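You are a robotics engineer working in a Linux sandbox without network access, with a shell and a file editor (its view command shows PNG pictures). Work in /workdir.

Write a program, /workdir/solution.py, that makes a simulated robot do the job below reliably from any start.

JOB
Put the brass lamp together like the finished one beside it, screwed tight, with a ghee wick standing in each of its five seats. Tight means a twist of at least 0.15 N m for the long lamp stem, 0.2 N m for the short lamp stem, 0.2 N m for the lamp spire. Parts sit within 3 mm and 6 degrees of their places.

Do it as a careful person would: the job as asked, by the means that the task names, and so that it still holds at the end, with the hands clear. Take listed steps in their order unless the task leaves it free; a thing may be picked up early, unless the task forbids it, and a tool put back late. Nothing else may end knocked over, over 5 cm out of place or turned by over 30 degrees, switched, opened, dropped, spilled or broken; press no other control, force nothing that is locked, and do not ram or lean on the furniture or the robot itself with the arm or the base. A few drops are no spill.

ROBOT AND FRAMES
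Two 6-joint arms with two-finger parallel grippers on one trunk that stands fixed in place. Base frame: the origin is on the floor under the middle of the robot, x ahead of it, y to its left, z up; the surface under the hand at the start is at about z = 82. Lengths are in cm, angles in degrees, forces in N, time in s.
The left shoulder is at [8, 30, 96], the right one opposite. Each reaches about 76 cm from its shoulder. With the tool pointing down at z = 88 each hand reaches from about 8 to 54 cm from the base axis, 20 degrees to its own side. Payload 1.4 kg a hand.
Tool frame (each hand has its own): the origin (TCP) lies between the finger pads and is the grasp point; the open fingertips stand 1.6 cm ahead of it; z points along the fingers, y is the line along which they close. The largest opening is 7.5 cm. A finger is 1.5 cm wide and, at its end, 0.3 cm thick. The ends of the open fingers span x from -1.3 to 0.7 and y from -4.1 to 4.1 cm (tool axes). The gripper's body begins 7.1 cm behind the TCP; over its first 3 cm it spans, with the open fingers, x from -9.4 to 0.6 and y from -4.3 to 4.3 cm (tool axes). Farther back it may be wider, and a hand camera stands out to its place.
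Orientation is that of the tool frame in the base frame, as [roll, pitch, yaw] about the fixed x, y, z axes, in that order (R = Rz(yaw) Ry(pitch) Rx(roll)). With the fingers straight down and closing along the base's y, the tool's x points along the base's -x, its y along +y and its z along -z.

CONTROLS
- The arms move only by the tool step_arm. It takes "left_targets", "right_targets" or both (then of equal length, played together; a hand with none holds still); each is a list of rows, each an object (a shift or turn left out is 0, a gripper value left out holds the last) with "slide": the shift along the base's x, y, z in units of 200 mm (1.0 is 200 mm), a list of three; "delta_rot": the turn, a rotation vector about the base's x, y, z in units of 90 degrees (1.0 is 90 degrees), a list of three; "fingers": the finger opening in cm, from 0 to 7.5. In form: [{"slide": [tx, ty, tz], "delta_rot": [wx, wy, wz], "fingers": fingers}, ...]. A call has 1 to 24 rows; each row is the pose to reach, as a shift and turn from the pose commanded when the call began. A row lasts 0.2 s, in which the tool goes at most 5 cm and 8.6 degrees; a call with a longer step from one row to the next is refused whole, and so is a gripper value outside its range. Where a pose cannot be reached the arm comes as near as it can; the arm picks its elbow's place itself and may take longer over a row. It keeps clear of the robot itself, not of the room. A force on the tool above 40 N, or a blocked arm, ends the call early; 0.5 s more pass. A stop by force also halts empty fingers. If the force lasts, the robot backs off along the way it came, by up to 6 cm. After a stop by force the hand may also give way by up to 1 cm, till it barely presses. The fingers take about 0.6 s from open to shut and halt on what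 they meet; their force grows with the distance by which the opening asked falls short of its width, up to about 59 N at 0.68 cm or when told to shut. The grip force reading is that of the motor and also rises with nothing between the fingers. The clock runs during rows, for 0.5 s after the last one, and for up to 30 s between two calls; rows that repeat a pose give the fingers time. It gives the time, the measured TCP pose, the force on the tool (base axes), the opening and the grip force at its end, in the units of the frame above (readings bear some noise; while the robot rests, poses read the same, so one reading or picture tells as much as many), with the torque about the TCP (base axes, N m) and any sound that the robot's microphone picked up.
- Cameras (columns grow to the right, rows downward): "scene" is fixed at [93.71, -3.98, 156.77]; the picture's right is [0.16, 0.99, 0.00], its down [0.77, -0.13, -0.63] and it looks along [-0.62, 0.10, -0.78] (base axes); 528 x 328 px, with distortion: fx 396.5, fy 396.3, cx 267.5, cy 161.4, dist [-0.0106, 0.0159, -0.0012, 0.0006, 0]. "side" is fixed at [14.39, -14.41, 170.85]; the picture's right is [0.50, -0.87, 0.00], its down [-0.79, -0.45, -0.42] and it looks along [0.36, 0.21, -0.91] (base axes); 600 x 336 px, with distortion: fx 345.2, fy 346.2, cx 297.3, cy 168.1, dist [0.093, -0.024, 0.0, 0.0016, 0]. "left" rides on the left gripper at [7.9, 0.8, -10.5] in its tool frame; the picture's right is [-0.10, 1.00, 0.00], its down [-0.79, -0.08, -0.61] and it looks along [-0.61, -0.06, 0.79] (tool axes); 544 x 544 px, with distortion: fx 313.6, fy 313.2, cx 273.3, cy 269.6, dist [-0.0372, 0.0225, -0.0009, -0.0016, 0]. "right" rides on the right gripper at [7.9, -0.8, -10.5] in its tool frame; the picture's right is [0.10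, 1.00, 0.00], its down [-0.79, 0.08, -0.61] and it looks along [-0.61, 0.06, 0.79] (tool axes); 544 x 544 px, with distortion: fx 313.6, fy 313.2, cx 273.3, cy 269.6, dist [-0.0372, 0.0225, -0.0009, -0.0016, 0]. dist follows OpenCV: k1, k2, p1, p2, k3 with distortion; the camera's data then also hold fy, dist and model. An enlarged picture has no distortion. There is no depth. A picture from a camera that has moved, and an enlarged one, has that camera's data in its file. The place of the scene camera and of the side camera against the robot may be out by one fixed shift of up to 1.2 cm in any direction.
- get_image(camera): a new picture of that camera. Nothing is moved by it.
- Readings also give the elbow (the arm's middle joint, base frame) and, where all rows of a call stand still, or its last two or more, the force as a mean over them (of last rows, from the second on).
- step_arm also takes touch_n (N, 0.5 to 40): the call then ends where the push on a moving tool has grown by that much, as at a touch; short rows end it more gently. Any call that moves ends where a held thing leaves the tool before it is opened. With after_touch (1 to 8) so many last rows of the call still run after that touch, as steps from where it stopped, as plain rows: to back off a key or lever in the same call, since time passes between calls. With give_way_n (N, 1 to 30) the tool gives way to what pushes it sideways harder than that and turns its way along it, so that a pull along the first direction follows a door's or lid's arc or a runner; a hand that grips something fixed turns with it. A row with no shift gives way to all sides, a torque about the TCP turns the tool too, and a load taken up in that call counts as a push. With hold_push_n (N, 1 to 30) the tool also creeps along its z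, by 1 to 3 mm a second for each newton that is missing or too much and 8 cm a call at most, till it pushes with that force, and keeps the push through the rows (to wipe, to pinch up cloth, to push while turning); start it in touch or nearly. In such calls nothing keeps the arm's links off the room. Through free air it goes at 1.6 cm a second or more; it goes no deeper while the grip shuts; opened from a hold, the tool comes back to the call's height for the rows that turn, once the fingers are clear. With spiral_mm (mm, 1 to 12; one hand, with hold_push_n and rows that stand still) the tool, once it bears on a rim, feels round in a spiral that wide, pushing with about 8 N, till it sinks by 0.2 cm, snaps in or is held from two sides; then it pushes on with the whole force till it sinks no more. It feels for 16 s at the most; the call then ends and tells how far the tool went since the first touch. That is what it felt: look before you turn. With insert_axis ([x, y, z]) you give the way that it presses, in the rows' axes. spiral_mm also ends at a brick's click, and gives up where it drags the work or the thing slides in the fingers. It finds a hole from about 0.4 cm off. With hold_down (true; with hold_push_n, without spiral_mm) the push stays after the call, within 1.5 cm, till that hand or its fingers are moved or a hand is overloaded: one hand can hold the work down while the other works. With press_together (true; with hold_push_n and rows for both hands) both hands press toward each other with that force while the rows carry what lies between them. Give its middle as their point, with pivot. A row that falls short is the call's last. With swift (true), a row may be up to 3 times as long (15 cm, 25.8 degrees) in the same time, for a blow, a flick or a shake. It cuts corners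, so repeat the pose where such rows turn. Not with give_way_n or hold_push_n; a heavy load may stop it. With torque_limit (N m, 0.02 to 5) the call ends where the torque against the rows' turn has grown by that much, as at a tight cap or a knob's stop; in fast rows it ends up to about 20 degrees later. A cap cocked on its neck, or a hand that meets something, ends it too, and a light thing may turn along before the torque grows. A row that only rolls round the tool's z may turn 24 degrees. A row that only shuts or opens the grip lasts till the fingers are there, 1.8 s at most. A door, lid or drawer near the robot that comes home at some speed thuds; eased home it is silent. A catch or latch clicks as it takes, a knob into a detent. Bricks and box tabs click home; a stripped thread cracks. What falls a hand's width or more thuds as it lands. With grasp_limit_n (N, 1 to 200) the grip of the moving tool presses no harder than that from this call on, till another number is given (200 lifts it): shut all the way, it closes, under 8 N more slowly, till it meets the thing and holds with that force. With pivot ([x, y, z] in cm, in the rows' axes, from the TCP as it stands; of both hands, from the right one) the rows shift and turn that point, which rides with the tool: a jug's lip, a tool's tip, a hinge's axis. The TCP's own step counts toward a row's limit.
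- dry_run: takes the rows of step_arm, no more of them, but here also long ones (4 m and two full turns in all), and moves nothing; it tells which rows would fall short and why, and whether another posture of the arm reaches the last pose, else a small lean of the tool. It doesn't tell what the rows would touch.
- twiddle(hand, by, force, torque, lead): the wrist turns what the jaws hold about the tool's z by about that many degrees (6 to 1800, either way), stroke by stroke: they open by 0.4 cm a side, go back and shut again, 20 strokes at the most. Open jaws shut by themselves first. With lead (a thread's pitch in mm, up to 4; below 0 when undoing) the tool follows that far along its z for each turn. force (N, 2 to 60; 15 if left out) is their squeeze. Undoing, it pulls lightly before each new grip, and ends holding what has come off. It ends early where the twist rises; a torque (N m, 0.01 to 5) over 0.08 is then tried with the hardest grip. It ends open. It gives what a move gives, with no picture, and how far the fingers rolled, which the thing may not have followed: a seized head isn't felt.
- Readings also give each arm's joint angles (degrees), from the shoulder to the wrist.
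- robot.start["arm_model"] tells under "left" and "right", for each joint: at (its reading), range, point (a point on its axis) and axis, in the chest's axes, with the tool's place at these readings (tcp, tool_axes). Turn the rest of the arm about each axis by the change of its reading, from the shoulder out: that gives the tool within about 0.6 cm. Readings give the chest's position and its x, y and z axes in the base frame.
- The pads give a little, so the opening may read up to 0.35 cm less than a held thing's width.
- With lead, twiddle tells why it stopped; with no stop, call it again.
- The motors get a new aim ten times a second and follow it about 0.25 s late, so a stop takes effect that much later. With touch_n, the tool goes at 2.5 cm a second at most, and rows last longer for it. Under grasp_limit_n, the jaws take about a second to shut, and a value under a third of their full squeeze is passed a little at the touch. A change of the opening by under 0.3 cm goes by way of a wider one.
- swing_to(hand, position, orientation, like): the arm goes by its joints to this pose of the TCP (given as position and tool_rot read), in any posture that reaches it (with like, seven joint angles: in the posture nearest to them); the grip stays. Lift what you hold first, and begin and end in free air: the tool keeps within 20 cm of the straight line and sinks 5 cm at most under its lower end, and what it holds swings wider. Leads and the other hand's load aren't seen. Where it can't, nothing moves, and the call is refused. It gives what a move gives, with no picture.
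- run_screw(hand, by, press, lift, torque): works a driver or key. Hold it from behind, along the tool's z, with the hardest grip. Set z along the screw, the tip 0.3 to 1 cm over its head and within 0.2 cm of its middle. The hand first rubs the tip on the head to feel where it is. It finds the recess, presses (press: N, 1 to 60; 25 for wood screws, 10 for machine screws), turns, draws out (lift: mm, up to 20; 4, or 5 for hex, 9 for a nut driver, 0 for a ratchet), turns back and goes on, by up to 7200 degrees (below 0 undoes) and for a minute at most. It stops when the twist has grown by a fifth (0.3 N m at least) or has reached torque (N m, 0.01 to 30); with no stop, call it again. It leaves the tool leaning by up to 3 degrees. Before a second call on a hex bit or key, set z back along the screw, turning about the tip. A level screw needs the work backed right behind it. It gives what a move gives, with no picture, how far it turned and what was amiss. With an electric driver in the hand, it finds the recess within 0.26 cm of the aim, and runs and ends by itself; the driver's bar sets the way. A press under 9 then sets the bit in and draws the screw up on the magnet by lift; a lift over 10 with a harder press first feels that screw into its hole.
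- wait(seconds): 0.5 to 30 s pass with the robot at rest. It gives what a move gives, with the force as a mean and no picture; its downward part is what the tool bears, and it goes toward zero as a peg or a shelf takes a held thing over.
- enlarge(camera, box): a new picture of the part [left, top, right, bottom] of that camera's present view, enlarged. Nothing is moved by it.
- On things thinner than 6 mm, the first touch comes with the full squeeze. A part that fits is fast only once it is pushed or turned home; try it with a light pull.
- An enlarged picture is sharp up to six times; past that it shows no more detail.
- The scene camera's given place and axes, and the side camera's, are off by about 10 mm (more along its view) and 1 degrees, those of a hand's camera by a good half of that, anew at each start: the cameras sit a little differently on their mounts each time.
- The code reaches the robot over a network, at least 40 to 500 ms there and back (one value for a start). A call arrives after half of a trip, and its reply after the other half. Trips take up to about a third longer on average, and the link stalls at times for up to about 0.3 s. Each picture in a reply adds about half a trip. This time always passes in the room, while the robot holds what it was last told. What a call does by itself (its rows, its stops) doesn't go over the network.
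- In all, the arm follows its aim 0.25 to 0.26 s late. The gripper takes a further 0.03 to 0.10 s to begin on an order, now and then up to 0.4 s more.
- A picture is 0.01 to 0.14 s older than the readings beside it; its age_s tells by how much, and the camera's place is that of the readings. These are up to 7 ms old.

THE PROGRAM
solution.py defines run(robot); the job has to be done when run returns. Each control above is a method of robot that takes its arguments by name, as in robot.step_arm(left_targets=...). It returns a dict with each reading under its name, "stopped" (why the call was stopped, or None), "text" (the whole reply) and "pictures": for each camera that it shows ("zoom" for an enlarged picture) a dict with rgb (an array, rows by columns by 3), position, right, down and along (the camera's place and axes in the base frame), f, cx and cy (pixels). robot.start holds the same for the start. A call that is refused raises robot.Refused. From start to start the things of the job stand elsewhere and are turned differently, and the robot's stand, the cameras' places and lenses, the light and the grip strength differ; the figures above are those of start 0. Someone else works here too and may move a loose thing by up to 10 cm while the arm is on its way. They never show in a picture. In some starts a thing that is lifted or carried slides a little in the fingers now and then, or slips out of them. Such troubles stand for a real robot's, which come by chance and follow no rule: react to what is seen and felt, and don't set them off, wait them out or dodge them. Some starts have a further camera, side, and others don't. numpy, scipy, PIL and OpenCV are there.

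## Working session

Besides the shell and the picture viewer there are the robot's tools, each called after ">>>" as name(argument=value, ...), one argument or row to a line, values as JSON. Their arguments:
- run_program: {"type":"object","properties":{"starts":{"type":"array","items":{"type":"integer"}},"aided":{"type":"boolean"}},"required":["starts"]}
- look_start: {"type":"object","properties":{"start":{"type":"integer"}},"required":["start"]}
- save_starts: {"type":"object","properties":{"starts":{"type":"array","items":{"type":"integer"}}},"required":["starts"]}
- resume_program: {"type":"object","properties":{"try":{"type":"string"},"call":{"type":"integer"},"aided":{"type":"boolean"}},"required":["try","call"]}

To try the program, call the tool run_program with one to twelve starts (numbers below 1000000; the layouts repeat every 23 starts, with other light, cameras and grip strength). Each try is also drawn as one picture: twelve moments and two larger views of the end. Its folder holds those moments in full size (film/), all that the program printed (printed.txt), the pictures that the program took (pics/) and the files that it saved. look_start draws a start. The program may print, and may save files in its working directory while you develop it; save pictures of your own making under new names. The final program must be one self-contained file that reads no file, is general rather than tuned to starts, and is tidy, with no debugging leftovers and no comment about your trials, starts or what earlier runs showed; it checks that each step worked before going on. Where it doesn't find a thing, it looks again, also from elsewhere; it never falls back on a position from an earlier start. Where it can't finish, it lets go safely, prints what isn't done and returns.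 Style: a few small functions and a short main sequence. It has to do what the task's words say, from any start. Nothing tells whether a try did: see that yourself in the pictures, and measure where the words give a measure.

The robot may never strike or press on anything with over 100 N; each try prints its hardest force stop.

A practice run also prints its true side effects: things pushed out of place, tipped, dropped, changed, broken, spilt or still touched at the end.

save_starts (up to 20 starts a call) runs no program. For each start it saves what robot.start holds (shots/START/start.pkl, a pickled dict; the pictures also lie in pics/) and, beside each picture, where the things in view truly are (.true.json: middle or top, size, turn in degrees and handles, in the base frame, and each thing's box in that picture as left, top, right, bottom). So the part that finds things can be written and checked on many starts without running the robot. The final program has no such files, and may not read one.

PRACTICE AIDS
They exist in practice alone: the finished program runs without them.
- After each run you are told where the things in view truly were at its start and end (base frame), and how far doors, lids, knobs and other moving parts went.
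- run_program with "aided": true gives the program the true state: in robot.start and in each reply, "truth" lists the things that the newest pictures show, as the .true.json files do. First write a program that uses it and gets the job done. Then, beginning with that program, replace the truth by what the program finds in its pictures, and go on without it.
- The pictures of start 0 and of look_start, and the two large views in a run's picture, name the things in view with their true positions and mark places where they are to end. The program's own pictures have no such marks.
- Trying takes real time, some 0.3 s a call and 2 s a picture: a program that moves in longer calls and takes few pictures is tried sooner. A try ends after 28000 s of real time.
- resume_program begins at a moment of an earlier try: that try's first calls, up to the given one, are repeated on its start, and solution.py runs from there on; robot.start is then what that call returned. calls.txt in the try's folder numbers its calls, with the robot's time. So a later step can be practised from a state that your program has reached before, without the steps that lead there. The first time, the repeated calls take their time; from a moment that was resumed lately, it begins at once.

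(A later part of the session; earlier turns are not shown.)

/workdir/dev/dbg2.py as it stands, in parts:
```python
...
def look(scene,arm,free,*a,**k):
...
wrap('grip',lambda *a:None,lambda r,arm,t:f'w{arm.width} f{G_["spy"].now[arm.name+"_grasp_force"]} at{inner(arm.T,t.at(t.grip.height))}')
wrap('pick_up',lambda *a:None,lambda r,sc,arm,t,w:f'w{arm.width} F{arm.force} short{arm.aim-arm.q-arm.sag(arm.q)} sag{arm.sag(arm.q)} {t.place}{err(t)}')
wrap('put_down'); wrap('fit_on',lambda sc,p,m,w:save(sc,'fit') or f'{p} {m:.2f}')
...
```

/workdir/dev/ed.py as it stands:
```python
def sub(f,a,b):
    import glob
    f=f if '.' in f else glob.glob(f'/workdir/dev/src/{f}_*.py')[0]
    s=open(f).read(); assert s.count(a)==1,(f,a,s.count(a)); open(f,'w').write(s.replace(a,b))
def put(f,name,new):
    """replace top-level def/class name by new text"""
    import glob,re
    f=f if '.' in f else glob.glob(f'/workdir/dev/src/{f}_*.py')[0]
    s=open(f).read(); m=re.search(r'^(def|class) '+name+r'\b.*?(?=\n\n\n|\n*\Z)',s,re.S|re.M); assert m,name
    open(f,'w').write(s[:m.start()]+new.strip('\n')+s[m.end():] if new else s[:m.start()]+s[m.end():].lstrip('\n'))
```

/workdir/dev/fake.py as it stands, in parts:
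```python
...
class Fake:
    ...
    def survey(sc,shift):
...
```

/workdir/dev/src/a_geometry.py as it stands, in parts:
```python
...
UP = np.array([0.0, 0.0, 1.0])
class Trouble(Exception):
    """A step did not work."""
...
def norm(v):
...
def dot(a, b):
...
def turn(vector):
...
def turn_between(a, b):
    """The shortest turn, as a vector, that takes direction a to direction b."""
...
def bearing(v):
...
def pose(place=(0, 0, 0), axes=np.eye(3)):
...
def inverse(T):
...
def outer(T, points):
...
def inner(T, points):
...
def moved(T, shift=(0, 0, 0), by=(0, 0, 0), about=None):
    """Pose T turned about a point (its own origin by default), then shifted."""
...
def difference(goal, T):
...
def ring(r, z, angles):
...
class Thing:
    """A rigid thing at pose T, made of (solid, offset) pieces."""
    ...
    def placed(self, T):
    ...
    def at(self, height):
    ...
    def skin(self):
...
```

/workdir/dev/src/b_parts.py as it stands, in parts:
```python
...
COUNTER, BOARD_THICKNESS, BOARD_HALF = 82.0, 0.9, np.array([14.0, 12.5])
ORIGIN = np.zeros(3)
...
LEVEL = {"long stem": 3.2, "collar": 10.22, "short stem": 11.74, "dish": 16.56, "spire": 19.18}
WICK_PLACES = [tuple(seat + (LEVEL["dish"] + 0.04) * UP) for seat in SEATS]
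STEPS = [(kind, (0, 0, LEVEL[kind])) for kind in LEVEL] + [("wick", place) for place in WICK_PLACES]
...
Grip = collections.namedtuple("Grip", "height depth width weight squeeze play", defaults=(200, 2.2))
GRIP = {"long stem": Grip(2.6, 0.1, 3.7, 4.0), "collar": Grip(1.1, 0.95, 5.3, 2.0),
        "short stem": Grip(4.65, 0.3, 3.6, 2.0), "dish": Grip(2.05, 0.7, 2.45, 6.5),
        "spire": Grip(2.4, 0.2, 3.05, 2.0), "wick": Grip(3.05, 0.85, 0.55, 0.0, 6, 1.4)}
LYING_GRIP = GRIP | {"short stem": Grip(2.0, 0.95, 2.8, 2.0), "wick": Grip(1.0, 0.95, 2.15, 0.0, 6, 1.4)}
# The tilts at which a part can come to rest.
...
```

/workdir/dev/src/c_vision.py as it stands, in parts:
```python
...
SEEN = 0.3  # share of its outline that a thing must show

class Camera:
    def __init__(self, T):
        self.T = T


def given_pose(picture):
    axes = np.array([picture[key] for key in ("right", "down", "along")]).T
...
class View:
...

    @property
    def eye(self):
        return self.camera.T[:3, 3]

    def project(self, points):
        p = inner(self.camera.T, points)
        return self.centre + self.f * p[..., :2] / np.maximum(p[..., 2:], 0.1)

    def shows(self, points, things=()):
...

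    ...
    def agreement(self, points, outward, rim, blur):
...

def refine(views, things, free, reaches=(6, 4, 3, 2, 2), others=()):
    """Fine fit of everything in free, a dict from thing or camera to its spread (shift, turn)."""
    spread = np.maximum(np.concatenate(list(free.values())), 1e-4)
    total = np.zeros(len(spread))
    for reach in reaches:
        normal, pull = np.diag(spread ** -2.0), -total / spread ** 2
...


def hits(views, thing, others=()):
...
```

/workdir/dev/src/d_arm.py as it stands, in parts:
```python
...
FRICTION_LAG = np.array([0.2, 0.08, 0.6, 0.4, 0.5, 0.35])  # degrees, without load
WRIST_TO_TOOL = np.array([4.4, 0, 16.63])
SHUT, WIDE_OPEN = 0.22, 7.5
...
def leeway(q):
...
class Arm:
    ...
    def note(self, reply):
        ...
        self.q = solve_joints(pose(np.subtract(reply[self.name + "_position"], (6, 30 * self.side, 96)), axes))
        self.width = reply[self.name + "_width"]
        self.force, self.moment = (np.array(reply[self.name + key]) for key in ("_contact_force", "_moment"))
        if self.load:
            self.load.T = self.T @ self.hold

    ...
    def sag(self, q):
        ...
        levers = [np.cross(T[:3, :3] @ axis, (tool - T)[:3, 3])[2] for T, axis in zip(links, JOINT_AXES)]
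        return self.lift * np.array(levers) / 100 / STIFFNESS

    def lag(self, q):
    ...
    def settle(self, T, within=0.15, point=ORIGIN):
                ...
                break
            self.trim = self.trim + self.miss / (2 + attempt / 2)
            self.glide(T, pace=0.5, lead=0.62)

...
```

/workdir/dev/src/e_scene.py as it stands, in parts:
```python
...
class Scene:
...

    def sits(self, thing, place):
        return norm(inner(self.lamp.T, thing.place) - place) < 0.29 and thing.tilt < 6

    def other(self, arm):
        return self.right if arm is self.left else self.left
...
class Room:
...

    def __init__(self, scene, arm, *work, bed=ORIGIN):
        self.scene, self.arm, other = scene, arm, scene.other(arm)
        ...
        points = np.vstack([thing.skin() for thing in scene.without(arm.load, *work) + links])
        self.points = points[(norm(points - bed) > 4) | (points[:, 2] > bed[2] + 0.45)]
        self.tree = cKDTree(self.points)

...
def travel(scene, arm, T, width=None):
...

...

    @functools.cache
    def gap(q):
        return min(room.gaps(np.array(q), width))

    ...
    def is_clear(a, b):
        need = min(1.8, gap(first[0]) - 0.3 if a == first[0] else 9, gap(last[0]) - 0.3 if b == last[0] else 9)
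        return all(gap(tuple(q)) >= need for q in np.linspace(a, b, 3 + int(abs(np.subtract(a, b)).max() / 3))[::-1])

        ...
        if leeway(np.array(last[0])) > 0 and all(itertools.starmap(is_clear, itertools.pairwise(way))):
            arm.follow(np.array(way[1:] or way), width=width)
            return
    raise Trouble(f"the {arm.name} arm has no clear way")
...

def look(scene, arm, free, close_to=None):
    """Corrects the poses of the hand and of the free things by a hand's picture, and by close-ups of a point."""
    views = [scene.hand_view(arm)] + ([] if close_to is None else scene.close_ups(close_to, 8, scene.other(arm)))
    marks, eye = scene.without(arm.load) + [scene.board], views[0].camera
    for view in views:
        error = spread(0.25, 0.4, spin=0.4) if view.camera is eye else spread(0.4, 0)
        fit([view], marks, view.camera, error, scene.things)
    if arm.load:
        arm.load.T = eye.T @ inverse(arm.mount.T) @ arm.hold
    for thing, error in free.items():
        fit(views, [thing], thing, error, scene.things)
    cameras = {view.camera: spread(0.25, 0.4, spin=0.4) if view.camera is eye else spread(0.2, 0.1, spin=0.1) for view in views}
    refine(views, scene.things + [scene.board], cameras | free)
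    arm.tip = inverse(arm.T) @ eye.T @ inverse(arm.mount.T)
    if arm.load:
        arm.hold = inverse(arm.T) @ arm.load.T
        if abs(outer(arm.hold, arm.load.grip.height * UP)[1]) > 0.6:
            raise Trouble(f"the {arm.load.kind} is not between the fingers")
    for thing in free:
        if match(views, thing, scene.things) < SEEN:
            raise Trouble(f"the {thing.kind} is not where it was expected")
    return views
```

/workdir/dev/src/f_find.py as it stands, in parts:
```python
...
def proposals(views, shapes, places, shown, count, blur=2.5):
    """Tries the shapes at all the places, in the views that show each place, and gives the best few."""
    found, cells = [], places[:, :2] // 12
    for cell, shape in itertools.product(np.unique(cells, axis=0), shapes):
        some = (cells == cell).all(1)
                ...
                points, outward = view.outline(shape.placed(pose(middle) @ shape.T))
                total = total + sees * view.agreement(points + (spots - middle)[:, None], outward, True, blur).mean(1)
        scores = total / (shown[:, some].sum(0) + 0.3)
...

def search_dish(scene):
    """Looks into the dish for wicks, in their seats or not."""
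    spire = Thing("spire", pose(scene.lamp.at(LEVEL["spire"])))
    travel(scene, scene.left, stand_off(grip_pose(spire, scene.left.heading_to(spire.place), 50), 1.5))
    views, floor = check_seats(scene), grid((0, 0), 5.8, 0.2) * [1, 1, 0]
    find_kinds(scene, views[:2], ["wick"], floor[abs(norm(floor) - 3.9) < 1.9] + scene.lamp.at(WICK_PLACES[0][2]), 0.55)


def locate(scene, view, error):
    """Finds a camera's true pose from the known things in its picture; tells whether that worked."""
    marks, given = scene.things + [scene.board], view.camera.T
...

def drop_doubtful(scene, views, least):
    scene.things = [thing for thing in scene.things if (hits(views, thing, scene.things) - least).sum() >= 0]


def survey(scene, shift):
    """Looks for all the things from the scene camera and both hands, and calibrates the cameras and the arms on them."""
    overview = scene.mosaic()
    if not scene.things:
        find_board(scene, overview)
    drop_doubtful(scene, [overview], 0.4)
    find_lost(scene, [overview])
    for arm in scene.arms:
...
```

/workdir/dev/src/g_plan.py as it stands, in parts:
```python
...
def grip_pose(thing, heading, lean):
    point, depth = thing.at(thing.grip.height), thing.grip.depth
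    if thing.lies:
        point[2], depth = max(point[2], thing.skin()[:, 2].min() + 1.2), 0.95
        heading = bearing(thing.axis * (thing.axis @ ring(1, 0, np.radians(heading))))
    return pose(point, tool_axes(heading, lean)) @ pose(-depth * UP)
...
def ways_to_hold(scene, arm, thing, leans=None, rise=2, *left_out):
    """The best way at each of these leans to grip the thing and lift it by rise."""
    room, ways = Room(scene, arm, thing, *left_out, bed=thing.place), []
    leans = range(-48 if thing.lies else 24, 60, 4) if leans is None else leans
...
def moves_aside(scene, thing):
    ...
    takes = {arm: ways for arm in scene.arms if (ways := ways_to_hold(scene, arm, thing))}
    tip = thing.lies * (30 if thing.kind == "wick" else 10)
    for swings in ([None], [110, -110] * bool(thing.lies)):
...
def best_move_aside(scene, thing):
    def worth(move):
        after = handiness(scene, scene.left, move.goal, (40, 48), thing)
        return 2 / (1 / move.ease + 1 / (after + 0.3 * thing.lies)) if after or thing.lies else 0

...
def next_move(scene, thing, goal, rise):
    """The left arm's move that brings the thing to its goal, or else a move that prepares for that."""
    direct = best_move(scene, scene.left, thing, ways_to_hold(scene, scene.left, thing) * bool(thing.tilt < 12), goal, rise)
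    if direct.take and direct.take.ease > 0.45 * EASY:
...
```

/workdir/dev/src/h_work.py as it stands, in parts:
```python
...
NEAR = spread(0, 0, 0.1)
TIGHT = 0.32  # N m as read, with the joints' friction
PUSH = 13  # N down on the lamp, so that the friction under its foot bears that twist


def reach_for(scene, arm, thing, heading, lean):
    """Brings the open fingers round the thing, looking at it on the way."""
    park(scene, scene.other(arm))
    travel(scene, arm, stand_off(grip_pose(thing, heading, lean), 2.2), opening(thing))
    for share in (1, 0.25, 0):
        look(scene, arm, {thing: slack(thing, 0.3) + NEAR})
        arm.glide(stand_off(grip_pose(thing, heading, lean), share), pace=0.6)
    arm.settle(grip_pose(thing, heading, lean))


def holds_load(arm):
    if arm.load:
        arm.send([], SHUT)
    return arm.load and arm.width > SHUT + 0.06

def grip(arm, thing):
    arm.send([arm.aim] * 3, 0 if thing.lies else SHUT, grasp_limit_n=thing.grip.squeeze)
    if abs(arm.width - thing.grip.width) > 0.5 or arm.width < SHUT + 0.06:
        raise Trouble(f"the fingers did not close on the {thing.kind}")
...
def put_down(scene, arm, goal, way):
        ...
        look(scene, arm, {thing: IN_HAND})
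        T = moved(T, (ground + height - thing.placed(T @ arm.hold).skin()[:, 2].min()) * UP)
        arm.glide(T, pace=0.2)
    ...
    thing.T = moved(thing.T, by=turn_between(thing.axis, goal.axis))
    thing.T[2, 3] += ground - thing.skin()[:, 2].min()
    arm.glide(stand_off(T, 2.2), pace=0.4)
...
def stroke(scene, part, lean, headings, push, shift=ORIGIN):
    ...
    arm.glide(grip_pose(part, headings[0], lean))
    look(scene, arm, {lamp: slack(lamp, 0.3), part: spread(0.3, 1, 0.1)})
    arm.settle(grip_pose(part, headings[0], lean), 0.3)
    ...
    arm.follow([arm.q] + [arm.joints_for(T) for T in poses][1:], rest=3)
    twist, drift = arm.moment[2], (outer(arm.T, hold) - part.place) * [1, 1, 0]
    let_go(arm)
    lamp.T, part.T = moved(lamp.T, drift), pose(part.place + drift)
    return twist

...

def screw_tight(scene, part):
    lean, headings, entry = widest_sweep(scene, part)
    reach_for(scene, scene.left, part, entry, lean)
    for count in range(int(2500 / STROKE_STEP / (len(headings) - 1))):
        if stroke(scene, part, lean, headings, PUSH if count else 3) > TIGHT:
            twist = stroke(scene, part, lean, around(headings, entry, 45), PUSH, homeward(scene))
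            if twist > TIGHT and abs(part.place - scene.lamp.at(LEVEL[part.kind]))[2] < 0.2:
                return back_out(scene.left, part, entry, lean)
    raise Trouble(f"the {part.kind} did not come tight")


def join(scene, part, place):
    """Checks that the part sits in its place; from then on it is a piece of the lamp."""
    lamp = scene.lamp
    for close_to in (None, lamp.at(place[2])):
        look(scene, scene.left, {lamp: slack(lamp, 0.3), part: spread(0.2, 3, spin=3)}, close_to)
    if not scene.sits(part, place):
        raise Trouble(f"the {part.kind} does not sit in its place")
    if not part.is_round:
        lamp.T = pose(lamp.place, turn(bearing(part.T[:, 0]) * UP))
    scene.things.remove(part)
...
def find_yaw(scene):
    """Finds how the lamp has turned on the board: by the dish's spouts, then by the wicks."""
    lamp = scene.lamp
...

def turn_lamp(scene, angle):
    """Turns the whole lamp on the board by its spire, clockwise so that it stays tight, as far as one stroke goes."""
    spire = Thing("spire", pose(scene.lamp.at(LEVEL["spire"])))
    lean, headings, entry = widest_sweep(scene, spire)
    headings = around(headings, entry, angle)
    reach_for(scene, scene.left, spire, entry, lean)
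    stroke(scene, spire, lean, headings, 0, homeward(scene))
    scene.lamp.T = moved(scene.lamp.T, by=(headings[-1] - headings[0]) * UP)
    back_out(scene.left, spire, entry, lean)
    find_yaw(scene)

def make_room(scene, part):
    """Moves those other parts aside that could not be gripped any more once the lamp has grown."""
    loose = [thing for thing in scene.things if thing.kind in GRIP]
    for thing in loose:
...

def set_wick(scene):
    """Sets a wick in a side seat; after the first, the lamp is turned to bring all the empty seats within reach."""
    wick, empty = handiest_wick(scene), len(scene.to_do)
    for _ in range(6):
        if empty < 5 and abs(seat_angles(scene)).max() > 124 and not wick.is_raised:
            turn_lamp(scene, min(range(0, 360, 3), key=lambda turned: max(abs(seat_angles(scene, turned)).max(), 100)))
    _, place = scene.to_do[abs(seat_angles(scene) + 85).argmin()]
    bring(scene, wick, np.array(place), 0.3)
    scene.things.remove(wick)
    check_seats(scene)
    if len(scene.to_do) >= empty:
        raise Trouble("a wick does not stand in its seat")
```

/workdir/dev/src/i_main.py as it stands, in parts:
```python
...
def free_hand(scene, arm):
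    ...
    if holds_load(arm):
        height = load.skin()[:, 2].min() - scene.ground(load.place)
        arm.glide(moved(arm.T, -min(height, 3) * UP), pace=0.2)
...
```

View /workdir/pics/m.png

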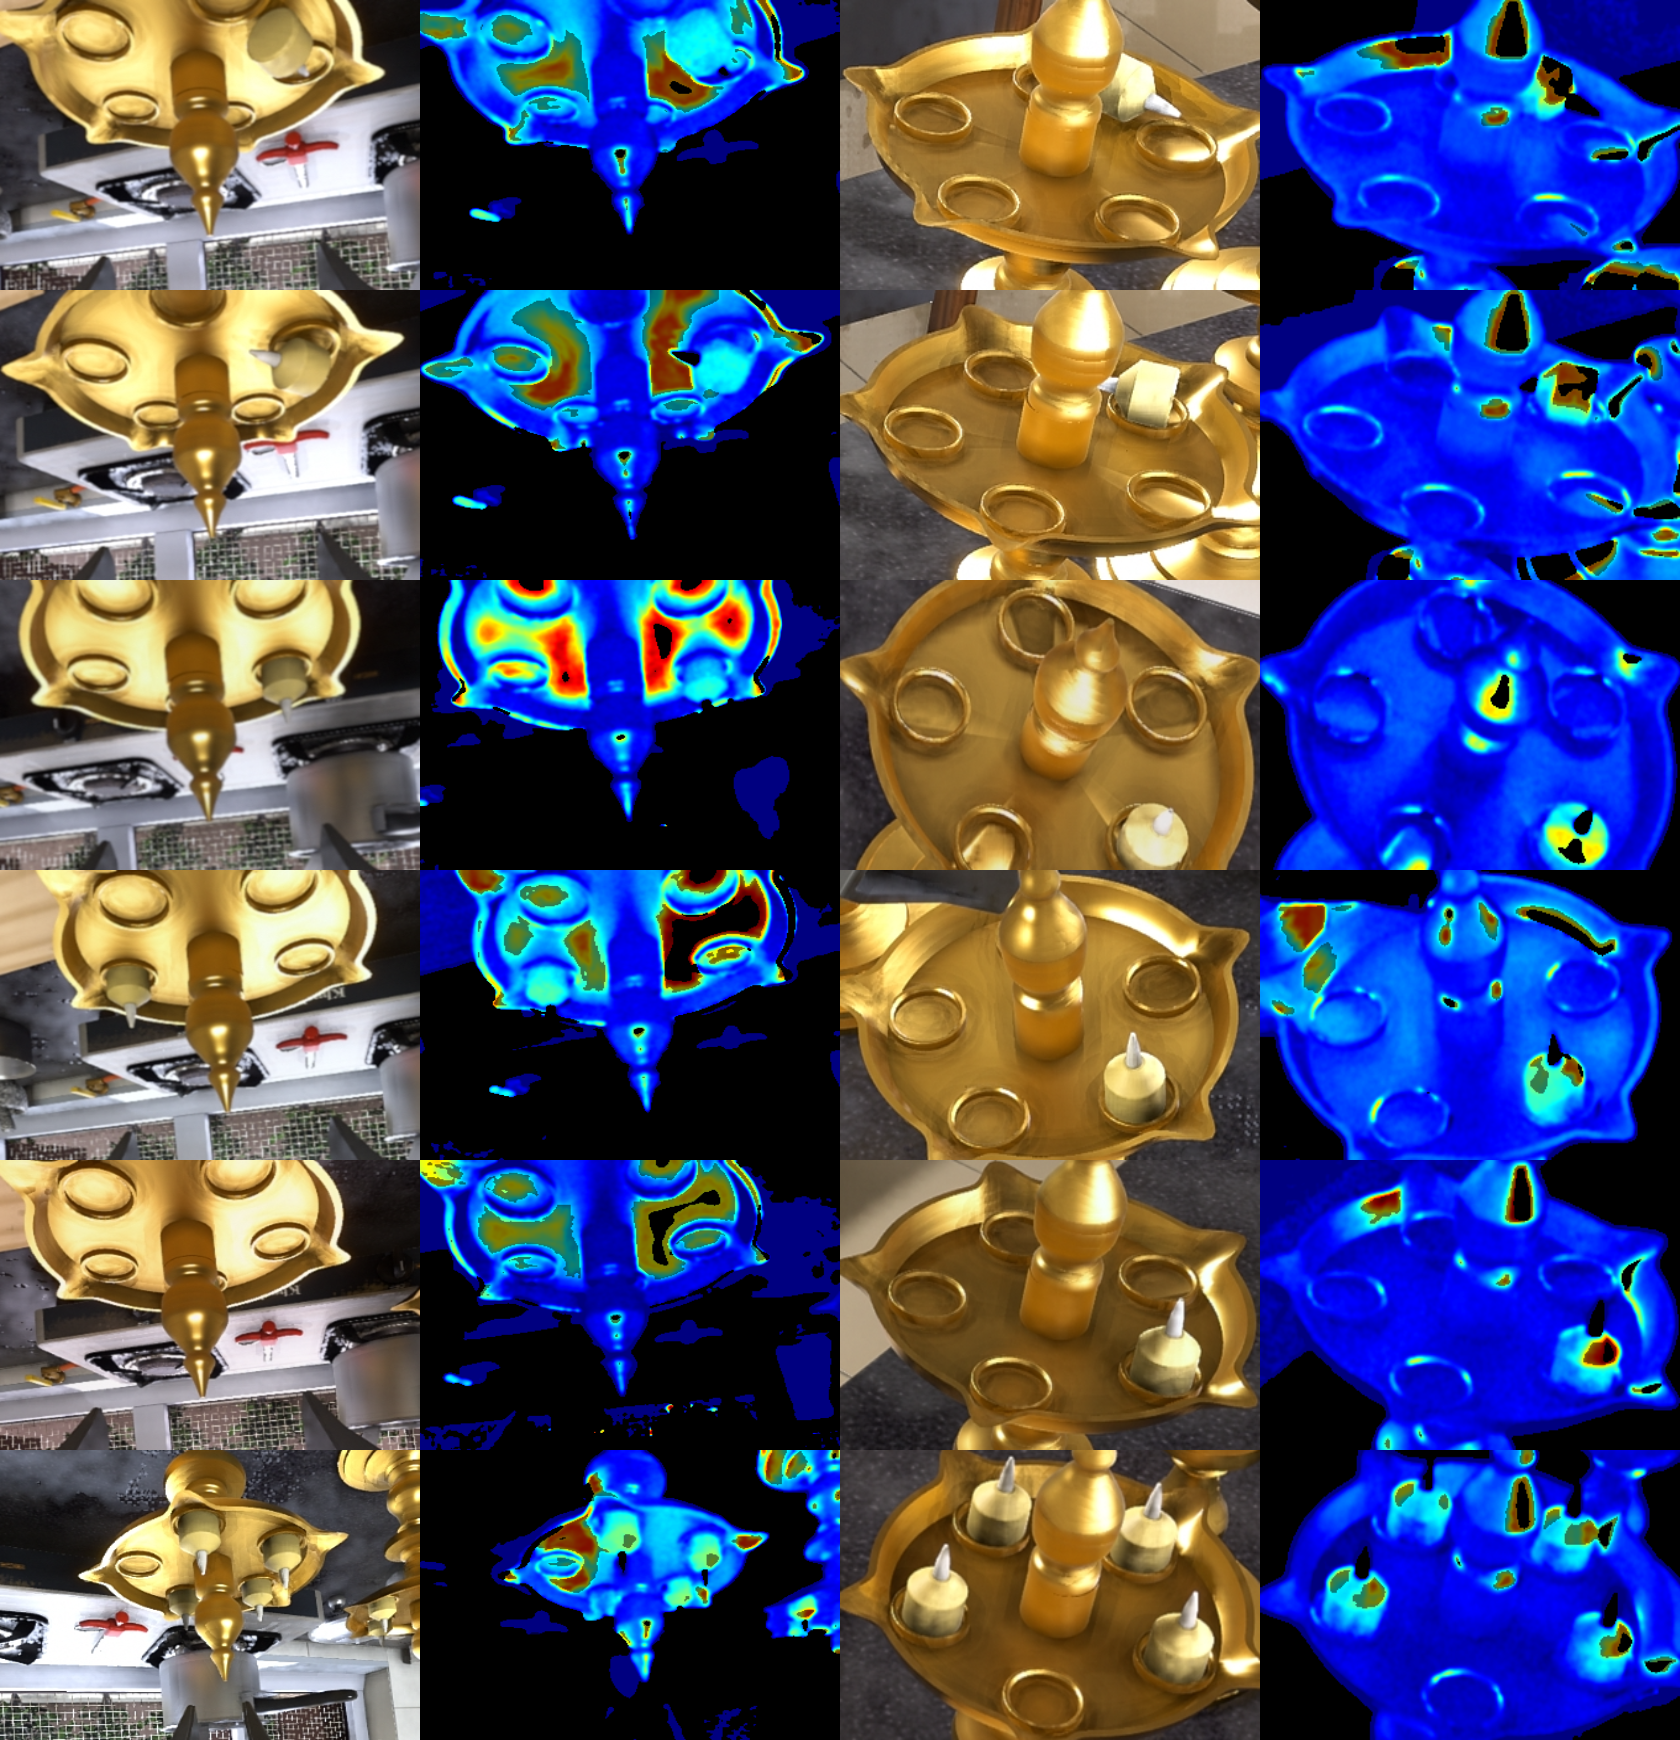

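```bash
cd /workdir/dev; rm -rf src_old4; cp -r src src_old4; grep -ho "trim\[[^]]*\]" ../runs/020_*/log.txt | tr -d 'trim[]' | python3 -c "
import sys,numpy as np; a=abs(np.loadtxt(sys.stdin)); print(len(a),np.quantile(a,[.9,.98,1],axis=0).round(2))"; cat > /tmp/e.py <<'E'
import sys; sys.path.insert(0,'/workdir/dev')
from ed import *
# geometry, parts
sub('a','''    @property
    def lies(self):''','''    @property
    def leans(self):
        return self.tilt > 12

    @property
    def lies(self):''')
sub('a','''    @property
    def is_raised(self):
        return self.skin()[:, 2].min() > COUNTER + 2
''','''    @property
    def bottom(self):
        return self.skin()[:, 2].min()

    @property
    def is_raised(self):
        return self.bottom > COUNTER + 2
''')
sub('b','''LYING_GRIP = GRIP |''','''GRIP["lamp"] = GRIP["spire"]._replace(height=LEVEL["spire"] + GRIP["spire"].height)
LYING_GRIP = GRIP |''')
sub('b','''Grip(1.0, 0.95, 2.15, 0.0, 6, 1.4)''','''Grip(1.0, 0.95, 2.1, 0.0, 6, 1.1)''')
# vision
sub('c','''class Camera:
    def __init__(self, T):
        self.T = T
''','''class Camera:
    """A camera at pose T; a calibrated one is held near that pose in the fits."""

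    def __init__(self, T, calibrated=False):
        self.T, self.anchor = T, T if calibrated else None
''')
sub('c','''    total = np.zeros(len(spread))
''','''    anchors = [getattr(mover, "anchor", None) for mover in free]
    total = np.ravel([difference(mover.T, mover.T if T is None else T) for mover, T in zip(free, anchors)])
''')
E
cat > /tmp/e.py <<'E'
import sys; sys.path.insert(0,'/workdir/dev')
from ed import *
sub('a','''    @property
    def lies(self):''','''    @property
    def leans(self):
        return self.tilt > 12

    @property
    def lies(self):''')
sub('a','''    @property
    def is_raised(self):
        return self.skin()[:, 2].min() > COUNTER + 2
''','''    @property
    def bottom(self):
        return self.skin()[:, 2].min()

    @property
    def is_raised(self):
        return self.bottom > COUNTER + 2
''')
sub('b','''LYING_GRIP = GRIP |''','''GRIP["lamp"] = GRIP["spire"]._replace(height=LEVEL["spire"] + GRIP["spire"].height)
LYING_GRIP = GRIP |''')
sub('b','''Grip(1.0, 0.95, 2.15, 0.0, 6, 1.4)''','''Grip(1.0, 0.95, 2.1, 0.0, 6, 1.1)''')
# vision
sub('c','''def refine(views, things, free, reaches=(6, 4, 3, 2, 2), others=()):
    """Fine fit of everything in free, a dict from thing or camera to its spread (shift, turn)."""''',
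'''def refine(views, things, free, reaches=(6, 4, 3, 2, 2), others=(), expected=()):
    """Fine fit of all in free, a dict from thing or camera to its spread about its expected or present pose."""''')
sub('c','''    total = np.zeros(len(spread))
''','''    total = np.ravel([difference(mover.T, dict(expected).get(mover, mover.T)) for mover in free])
''')
# arm
sub('d','''        return self.lift * np.array(levers) / 100 / STIFFNESS
''','''        lead = self.lift * np.array(levers) / 100 / STIFFNESS
        return lead / max(1, abs(lead).max() / MOST_LEAD)
''')
sub('d','''WRIST_TO_TOOL =''','''MOST_LEAD = 8.5  # degrees; a joint that falls much shorter of its aim counts as blocked
WRIST_TO_TOOL =''')
sub('d','''        self.width = reply[self.name + "_width"]
        self.force, self.moment = (np.array(reply[self.name + key]) for key in ("_contact_force", "_moment"))
''','''        self.width, self.squeeze, self.moment = (reply[self.name + key] for key in ("_width", "_grasp_force", "_moment"))
''')
sub('d','''self.trim = self.trim + self.miss / (2 + attempt / 2)''','''self.trim = np.clip(self.trim + self.miss / (2 + attempt / 2), -MOST_TRIM, MOST_TRIM)''')
sub('d','''MOST_LEAD = 8.5''','''MOST_TRIM = np.array([0.6, 0.8, 0.8, 2, 1.5, 1])
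MOST_LEAD = 8.5''')
# scene
sub('e','''    def sits(self, thing, place):
        return norm(inner(self.lamp.T, thing.place) - place) < 0.29 and thing.tilt < 6

''','')
sub('e','''    def __init__(self, scene, arm, *work, bed=ORIGIN):''','''    def __init__(self, scene, arm, *work):''')
sub('e','''        self.points = points[(norm(points - bed) > 4) | (points[:, 2] > bed[2] + 0.45)]
        self.tree = cKDTree(self.points)''','''        if work:
            points = points[(norm(points - work[0].place) > 4) | (points[:, 2] > work[0].bottom + 0.6)]
        self.points, self.tree = points, cKDTree(points)''')
sub('e','''        need = min(1.8, gap(first[0]) - 0.3 if a == first[0] else 9, gap(last[0]) - 0.3 if b == last[0] else 9)
        return all(gap(tuple(q)) >= need for q in np.linspace(a, b, 3 + int(abs(np.subtract(a, b)).max() / 3))[::-1])''',
'''        return all(gap(tuple(q)) >= need(q) for q in np.linspace(a, b, 3 + int(abs(np.subtract(a, b)).max() / 2.5))[::-1])''')
sub('e','''    @functools.cache
    def is_clear(a, b):''','''    def need(q):
        """The gap to keep; near an end it need not be wider than it is there."""
        far = [norm(difference(arm.pose_at(q), end)[0]) for end in ends]
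        return min(2.1, max(gap(first[0]), far[0] / 4), max(gap(last[0]), far[1] / 4)) - 0.3

    @functools.cache
    def is_clear(a, b):''')
sub('e','''            arm.follow(np.array(way[1:] or way), width=width)
            return''','''            return arm.follow(np.repeat(way, 2, axis=0)[1:], pace=0.7 if arm.load else 1, width=width)''')
put('e','look','''def look(scene, arm, free, close_to=None):
    """Corrects the hand's pose and those of the free things, the first above all, by its picture and by close-ups of a point."""
    views = [scene.hand_view(arm)] + ([] if close_to is None else scene.close_ups(close_to, 8, scene.other(arm)))
    marks, eye = scene.without(arm.load) + [scene.board], views[0].camera
    cameras = {view.camera: spread(0.3, 0.1, spin=0.1) for view in views} | {eye: spread(0.22, 0.4, spin=0.4)}
    expected = {camera: camera.T for camera in cameras}
    for view in views:
        fit([view], marks, view.camera, cameras[view.camera], scene.things)
    if arm.load:
        arm.load.T = eye.T @ inverse(arm.mount.T) @ arm.hold
    for thing in list(free)[:1]:
        fit(views, [thing], thing, free[thing], scene.things)
    refine(views, scene.things + [scene.board], cameras | free, expected=expected)
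    arm.tip = inverse(arm.T) @ eye.T @ inverse(arm.mount.T)
    if arm.load:
        arm.hold = inverse(arm.T) @ arm.load.T
        if abs(outer(arm.hold, arm.load.grip.height * UP)[1]) > 0.6:
            raise Trouble(f"the {arm.load.kind} is not between the fingers")
    for thing in free:
        if match(views, thing, scene.things) < SEEN:
            raise Trouble(f"the {thing.kind} is not where it was expected")
    return views''')
# find
sub('f','''                total = total + sees * view.agreement(points + (spots - middle)[:, None], outward, True, blur).mean(1)''',
'''                total = total + sees * view.agreement(points + (spots - middle)[:, None], outward, yellower, blur).mean(1)''')
sub('f','''    found, cells = [], places[:, :2] // 12
''','''    found, cells, yellower = [], places[:, :2] // 12, bool((places[:, 2] < COUNTER + 2).all())
''')
put('f','check_seats','''def check(scene, kind):
    """Books each step with a part of this kind as done or not, by whether close pictures show the part in its place."""
    lamp, places = scene.lamp, [place for other, place in STEPS if other == kind]
    views = look(scene, scene.left, {lamp: slack(lamp, 0.3)}, lamp.at(places[0][2]))
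    for place in places:
        part = Thing(kind, lamp.T @ pose(place))
        scene.book((kind, place), False)
        refine(views, [part], {part: spread(0.2, 3, 0.1)}, (5, 3, 2), scene.things)
        sits = norm(inner(lamp.T, part.place) - place) < 0.29 and part.tilt < 6
        scene.book((kind, place), sits and match(views, part, scene.things) > 0.45)
    return views''')
put('f','search_dish','''def search_dish(scene):
    """Looks into the dish from several sides for wicks, in their seats or not."""
    arm, lamp, views = scene.left, scene.lamp, []
    for heading in arm.heading_to(lamp.place) + np.array([35, -35, 0]):
        poses = [pose(lamp.at(28) - ring(8, 0, np.radians(heading)), tool_axes(heading, lean)) for lean in (35, 45, 55)]
        if poses := [T for T in poses if leeway(arm.joints_for(T)) > 1 and min(Room(scene, arm).gaps(arm.joints_for(T))) > 2]:
            travel(scene, arm, poses[0])
            views += look(scene, arm, {})
    views, floor = views[:-1] + check(scene, "wick"), grid((0, 0), 5.8, 0.2) * [1, 1, 0]
    find_kinds(scene, views, ["wick"], floor[abs(norm(floor) - 3.9) < 1.9] + lamp.at(WICK_PLACES[0][2] + 0.1), 0.6)''')
sub('f','''    drop_doubtful(scene, [overview], 0.4)
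''','''    else:
        adjust(scene, [overview], (10, 6, 4, 3, 2))
    drop_doubtful(scene, [overview], 0.4)
''')
put('f','drop_doubtful','''def drop_doubtful(scene, views, least):
    scene.things = [thing for thing in scene.things if (hits(views, thing, scene.things) - least).sum() >= 0]
    scene.things = [thing for thing in scene.things if scene.all("lamp") or not thing.is_raised]''')
# plan
sub('g','''        point[2], depth = max(point[2], thing.skin()[:, 2].min() + 1.2), 0.95
        heading''','''        point[2], depth = max(point[2], thing.bottom + 1.2), 0.95
    if thing.leans:
        heading''')
sub('g','''Room(scene, arm, thing, *left_out, bed=thing.place)''','''Room(scene, arm, thing, *left_out)''')
sub('g','''    if thing.lies:
        choices''','''    if thing.leans:
        choices''')
sub('g','''tip = thing.lies * (30''','''tip = thing.leans * (30''')
sub('g','''* bool(thing.tilt < 12), goal''','''* (not thing.leans), goal''')
sub('g','''(after + 0.3 * thing.lies)) if after or thing.lies else 0''','''(after + 0.3 * thing.leans)) if after or thing.leans else 0''')
# work
sub('h','''TIGHT = 0.32  # N m as read, with the joints' friction
PUSH = 13  #''','''TIGHT = {"long stem": 0.15, "short stem": 0.2, "spire": 0.2}  # N m
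IDLE_TWIST = 0.13  # N m that the joints' friction adds to the reading
PUSH = 12.5  #''')
put('h','reach_for','''def reach_for(scene, arm, thing, heading, lean):
    """Brings the open fingers round the thing, looking at it on the way."""
    park(scene, scene.other(arm))
    travel(scene, arm, stand_off(grip_pose(thing, heading, lean), 2.2), opening(thing))
    planned, is_in_dish = thing.at(thing.grip.height), thing.kind == "wick" and thing.is_raised
    for share in (1, 0.25, 0):
        look(scene, arm, {thing: slack(thing, 0.3) + NEAR}, planned if is_in_dish else None)
        if norm(thing.at(thing.grip.height) - planned) > 1:
            raise Trouble(f"the {thing.kind} has moved")
        arm.glide(stand_off(grip_pose(thing, heading, lean), share), pace=0.6)
    arm.settle(grip_pose(thing, heading, lean))''')
put('h','holds_load','''def holds_load(arm):
    if arm.load:
        arm.send([arm.aim] * 3, SHUT)
    return arm.load and arm.squeeze > 2''')
sub('h','''or arm.width < SHUT + 0.06:''','''or arm.squeeze < 2:''')
sub('h','''thing.placed(T @ arm.hold).skin()[:, 2].min())''','''thing.placed(T @ arm.hold).bottom)''')
sub('h','''ground - thing.skin()[:, 2].min()''','''ground - thing.bottom''')
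sub('i','''load.skin()[:, 2].min()''','''load.bottom''')
put('h','fit_on','''def carried_to(arm, T, point):
    """The hand's pose nearest to T that has its load upright on this point."""
    held = arm.load.placed(T @ arm.hold)
    return moved(T, point - held.place, turn_between(held.axis, UP), held.place)


def lower_in(scene, place, mouth):
    """Lines the left hand's load up over a place on the lamp, whose stud or rim begins mouth above it, and lowers it."""
    arm, thing, lamp = scene.left, scene.left.load, scene.lamp
    reach = outer(lamp.T, place + mouth * UP) - arm.shoulder[:3, 3]
    slant = -reach * [1, 1, 0] * reach[2] / dot(reach[:2], reach[:2])

    def way_in(height):
        return outer(lamp.T, place) + height * UP + max(height - mouth + 0.1, 0) * slant

    for _ in range(16):
        look(scene, arm, {thing: IN_HAND, lamp: slack(lamp, 0.3)}, way_in(mouth))
        height = thing.place[2] - way_in(0)[2]
        aside = norm(thing.place - way_in(height))
        if thing.leans:
            break
        if aside < 0.25 and height < 0.2:
            return
        if aside < 0.25 and height < mouth - 0.25:
            arm.glide(carried_to(arm, arm.T, way_in(-0.15)), pace=0.2)
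        elif aside < 0.09 and thing.tilt < 2 and mouth + 0.1 < height < mouth + 0.7:
            arm.dip(height - max(mouth - 0.7, -0.2))
        else:
            if height < mouth + 0.1:
                arm.dip(height - mouth - 0.5)
            arm.settle(carried_to(arm, arm.T, way_in(mouth + 0.4)), (0.05, 0.05, 0.2), arm.hold[:3, 3])
    raise Trouble(f"the {thing.kind} did not go into its place")


def fit_on(scene, place, mouth, way):
    """Leaves the left hand's load in a place on the lamp, or else lifts it clear again."""
    arm = scene.left
    above = carried_to(arm, pose(axes=tool_axes(way.heading, way.lean)), outer(scene.lamp.T, place + (mouth + 1.8) * UP))
    travel(scene, arm, above)
    try:
        lower_in(scene, place, mouth)
    except Trouble:
        arm.glide(moved(arm.T, ((above - arm.T)[2, 3] + 1) * UP), pace=0.3)
        raise
    let_go(arm)
    arm.glide(stand_off(arm.T, 2), pace=0.5)''')
sub('h','''{lamp: slack(lamp, 0.3), part: spread(0.3, 1, 0.1)}''','''{part: spread(0.3, 1, 0.1), lamp: slack(lamp, 0.3)}''')
sub('h','''    twist, drift = arm.moment[2], (outer(arm.T, hold) - part.place) * [1, 1, 0]
    let_go(arm)
    lamp.T, part.T = moved(lamp.T, drift), pose(part.place + drift)
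''','''    twist, (x, y, _) = arm.moment[2], outer(arm.T, hold)
    let_go(arm)
    lamp.T, part.T = (pose((x, y, thing.place[2]), lamp.T[:3, :3]) for thing in (lamp, part))
''')
put('h','screw_tight','''def screw_tight(scene, part):
    """Screws the part down till two strokes in a row have taken the twist that is asked for."""
    (lean, headings, entry), tight = widest_sweep(scene, part), TIGHT[part.kind] + IDLE_TWIST
    reach_for(scene, scene.left, part, entry, lean)
    for count in range(int(2500 / STROKE_STEP / (len(headings) - 1))):
        if stroke(scene, part, lean, headings, PUSH if count else 3) > tight:
            twist = stroke(scene, part, lean, around(headings, entry, 45), PUSH, homeward(scene))
            if twist > tight and abs(part.place - scene.lamp.at(LEVEL[part.kind]))[2] < 0.2:
                return back_out(scene.left, part, entry, lean)
    raise Trouble(f"the {part.kind} did not come tight")''')
put('h','join','''def join(scene, part, place):
    """Checks that the part sits in its place; from then on it is a piece of the lamp."""
    if not part.is_round:
        scene.lamp.T = pose(scene.lamp.place, turn(bearing(part.T[:, 0]) * UP))
    scene.things.remove(part)
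    scene.book((part.kind, place), True)
    check(scene, part.kind)
    if (part.kind, place) in scene.to_do:
        raise Trouble(f"the {part.kind} does not sit in its place")''')
put('h','turn_lamp','''def turn_lamp(scene, angle):
    """Turns the whole lamp by its spire, clockwise so that it stays tight, as far as one stroke goes."""
    lamp = scene.lamp
    lean, headings, entry = widest_sweep(scene, lamp)
    headings = around(headings, entry, max(angle, 20))
    reach_for(scene, scene.left, lamp, entry, lean)
    stroke(scene, lamp, lean, headings, 0, homeward(scene))
    lamp.T = moved(lamp.T, by=(headings[-1] - headings[0]) * UP)
    back_out(scene.left, lamp, entry, lean)
    find_yaw(scene)''')
sub('h','''"""Finds how the lamp has turned on the board: by''','''"""Finds how the lamp has turned: by''')
sub('h','''[thing for thing in scene.things if thing.kind in GRIP]''','''[thing for thing in scene.without(scene.lamp) if thing.kind in GRIP]''')
put('h','set_wick','''def set_wick(scene):
    """Sets a wick in a side seat; after the first, the lamp is turned to bring all the empty seats within reach."""
    wick = handiest_wick(scene)
    if wick.is_raised and not best_move_aside(scene, wick).ease:
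        turn_lamp(scene, 75)
        raise Trouble("a wick that lies in the dish was out of reach")
    if wick.is_raised:
        carry_out(scene, best_move_aside(scene, wick))
    for _ in range(6):
        if len(scene.to_do) < 5 and abs(seat_angles(scene)).max() > 124:
            turn_lamp(scene, min(range(0, 360, 3), key=lambda turned: max(abs(seat_angles(scene, turned)).max(), 100)))
    _, place = scene.to_do[abs(seat_angles(scene) + 85).argmin()]
    bring(scene, wick, np.array(place), 0.3)
    join(scene, wick, place)''')
sub('i','''    survey(scene, shift)
    while''','''    survey(scene, shift)
    if scene.lost:
        raise Trouble(f"the {scene.lost[0]} was not found")
    while''')
sub('dbg2.py','''F{arm.force} ''','')
E
python3 /tmp/e.py; sed -i 's/headings = around(headings, entry, max(angle, 20))/headings = around(headings, entry, angle)/' src/h_work.py; cat fake.py; ./build.sh dbg.py dbg2.py exp7.py
```

```text
314 [[0.25 0.46 0.49 0.67 0.23 0.26]
 [0.33 0.57 0.66 0.96 0.42 0.38]
 [0.42 0.99 1.34 1.95 4.4  0.56]]
# kinematic dry test of the whole sequence, no vision
import sys; sys.path.insert(0,'/workdir')
import solution as S
from solution import *
import t8, traceback
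from multiprocessing import Pool
class Fake:
    class Refused(Exception): pass
    def __init__(s,st):
        s.start=st; s.t=0; s.n=0; s.T={a:pose(st[a+'_position'],Rotation.from_euler('xyz',st[a+'_tool_rot'],degrees=True).as_matrix()) for a in('left','right')}; s.w={a:7.5 for a in s.T}
    def step_arm(s,**k):
        a='left' if 'left_targets' in k else 'right'; rows=k[a+'_targets']; T0=s.T[a]; s.n+=1; s.t+=.2*len(rows)+.8
        for r in rows:
            T=moved(T0,np.array(r['slide'])*20,np.array(r['delta_rot'])*90); d=difference(T,s.T[a])
            assert norm(d[0])<=5 and norm(d[1])<=8.6,d
            assert leeway(solve_joints(pose(-np.array([6,30*(1 if a=='left' else -1),96]))@T))>-1
            s.T[a]=T; s.w[a]=r.get('fingers',s.w[a])
        return {**s.start,'stopped':None,a+'_position':T[:3,3],a+'_tool_rot':Rotation.from_matrix(T[:3,:3]).as_euler('xyz',degrees=True),a+'_width':s.w[a]}
def grip(arm,t): arm.send([],t.grip.width); return True
S.grip=grip; S.look=lambda *a,**k:[]; S.match=lambda *a:1; S.find_yaw=lambda sc:None
Arm.sag=lambda s,q:0*q; Arm.lag=lambda s,q:0*q
_stroke=S.stroke; _co=S.carry_out; O=[]
def cs(sc): sc.book(sc.to_do[abs(seat_angles(sc)+85).argmin()],True)
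S.check_seats=cs
def stroke(sc,part,lean,h,push,shift=np.array([.3,.5,0])):
    _stroke(sc,part,lean,h,push,shift+[.2,.3,0]); part.T[2,3]=sc.lamp.at(LEVEL[part.kind])[2]
    if len(h)!=7: O.append(f'[{"T" if push==0 else ""}{lean} {h[0]-h[-1]:.0f}]')
    return 1
def co(sc,m,*a):
    O.append(f'{m.thing.kind[:2]}{m.arm.name[0].upper()}{m.take.lean}'+(f'>{m.leave.lean}' if m.thing.lies else '')+(f'({m.take.ease:.1f})' if m.take.ease<1 else '')+(f'/{m.leave.ease:.1f}' if m.leave.ease<1 else '')+('' if a else '*')); _co(sc,m,*a)
S.stroke=stroke; S.carry_out=co
def one(s):
    O.clear(); w=t8.world(s); r=Fake(w.robot.start); t0=time.process_time()
    def survey(sc,shift):
        if sc.zone: raise End()
        sc.things,sc.board,sc.zone,sc.home=w.things,w.board,w.zone,w.lamp.place.copy(); w.home=sc.home
        for a in sc.arms: leave_start(sc,a); park(sc,a)
    def attempt(sc,f,*a):
        try: f(sc,*a); return True
        except Trouble as t: O.append(f'!!{t} {[f.name for f in traceback.extract_tb(t.__traceback__)][2:]}')
    S.survey=survey; S.attempt=attempt; S.print=lambda *a:O.append('OK')
    try: S.run(r)
    except End: pass
    except Exception: O.append(traceback.format_exc())
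    return f'{s}: '+' '.join(O)+f' {(w.lamp.place-w.home)[:2]} d{norm(w.lamp.place-w.all("finished lamp")[0].place):.1f} b{w.board_distance(w.lamp.place)-5.6:.1f} t{r.t:.0f} cpu{time.process_time()-t0:.0f}'
if __name__=='__main__':
    for o in Pool(2).imap(one,[int(x) for x in sys.argv[1:]] or range(23)): print(o,flush=True)
```

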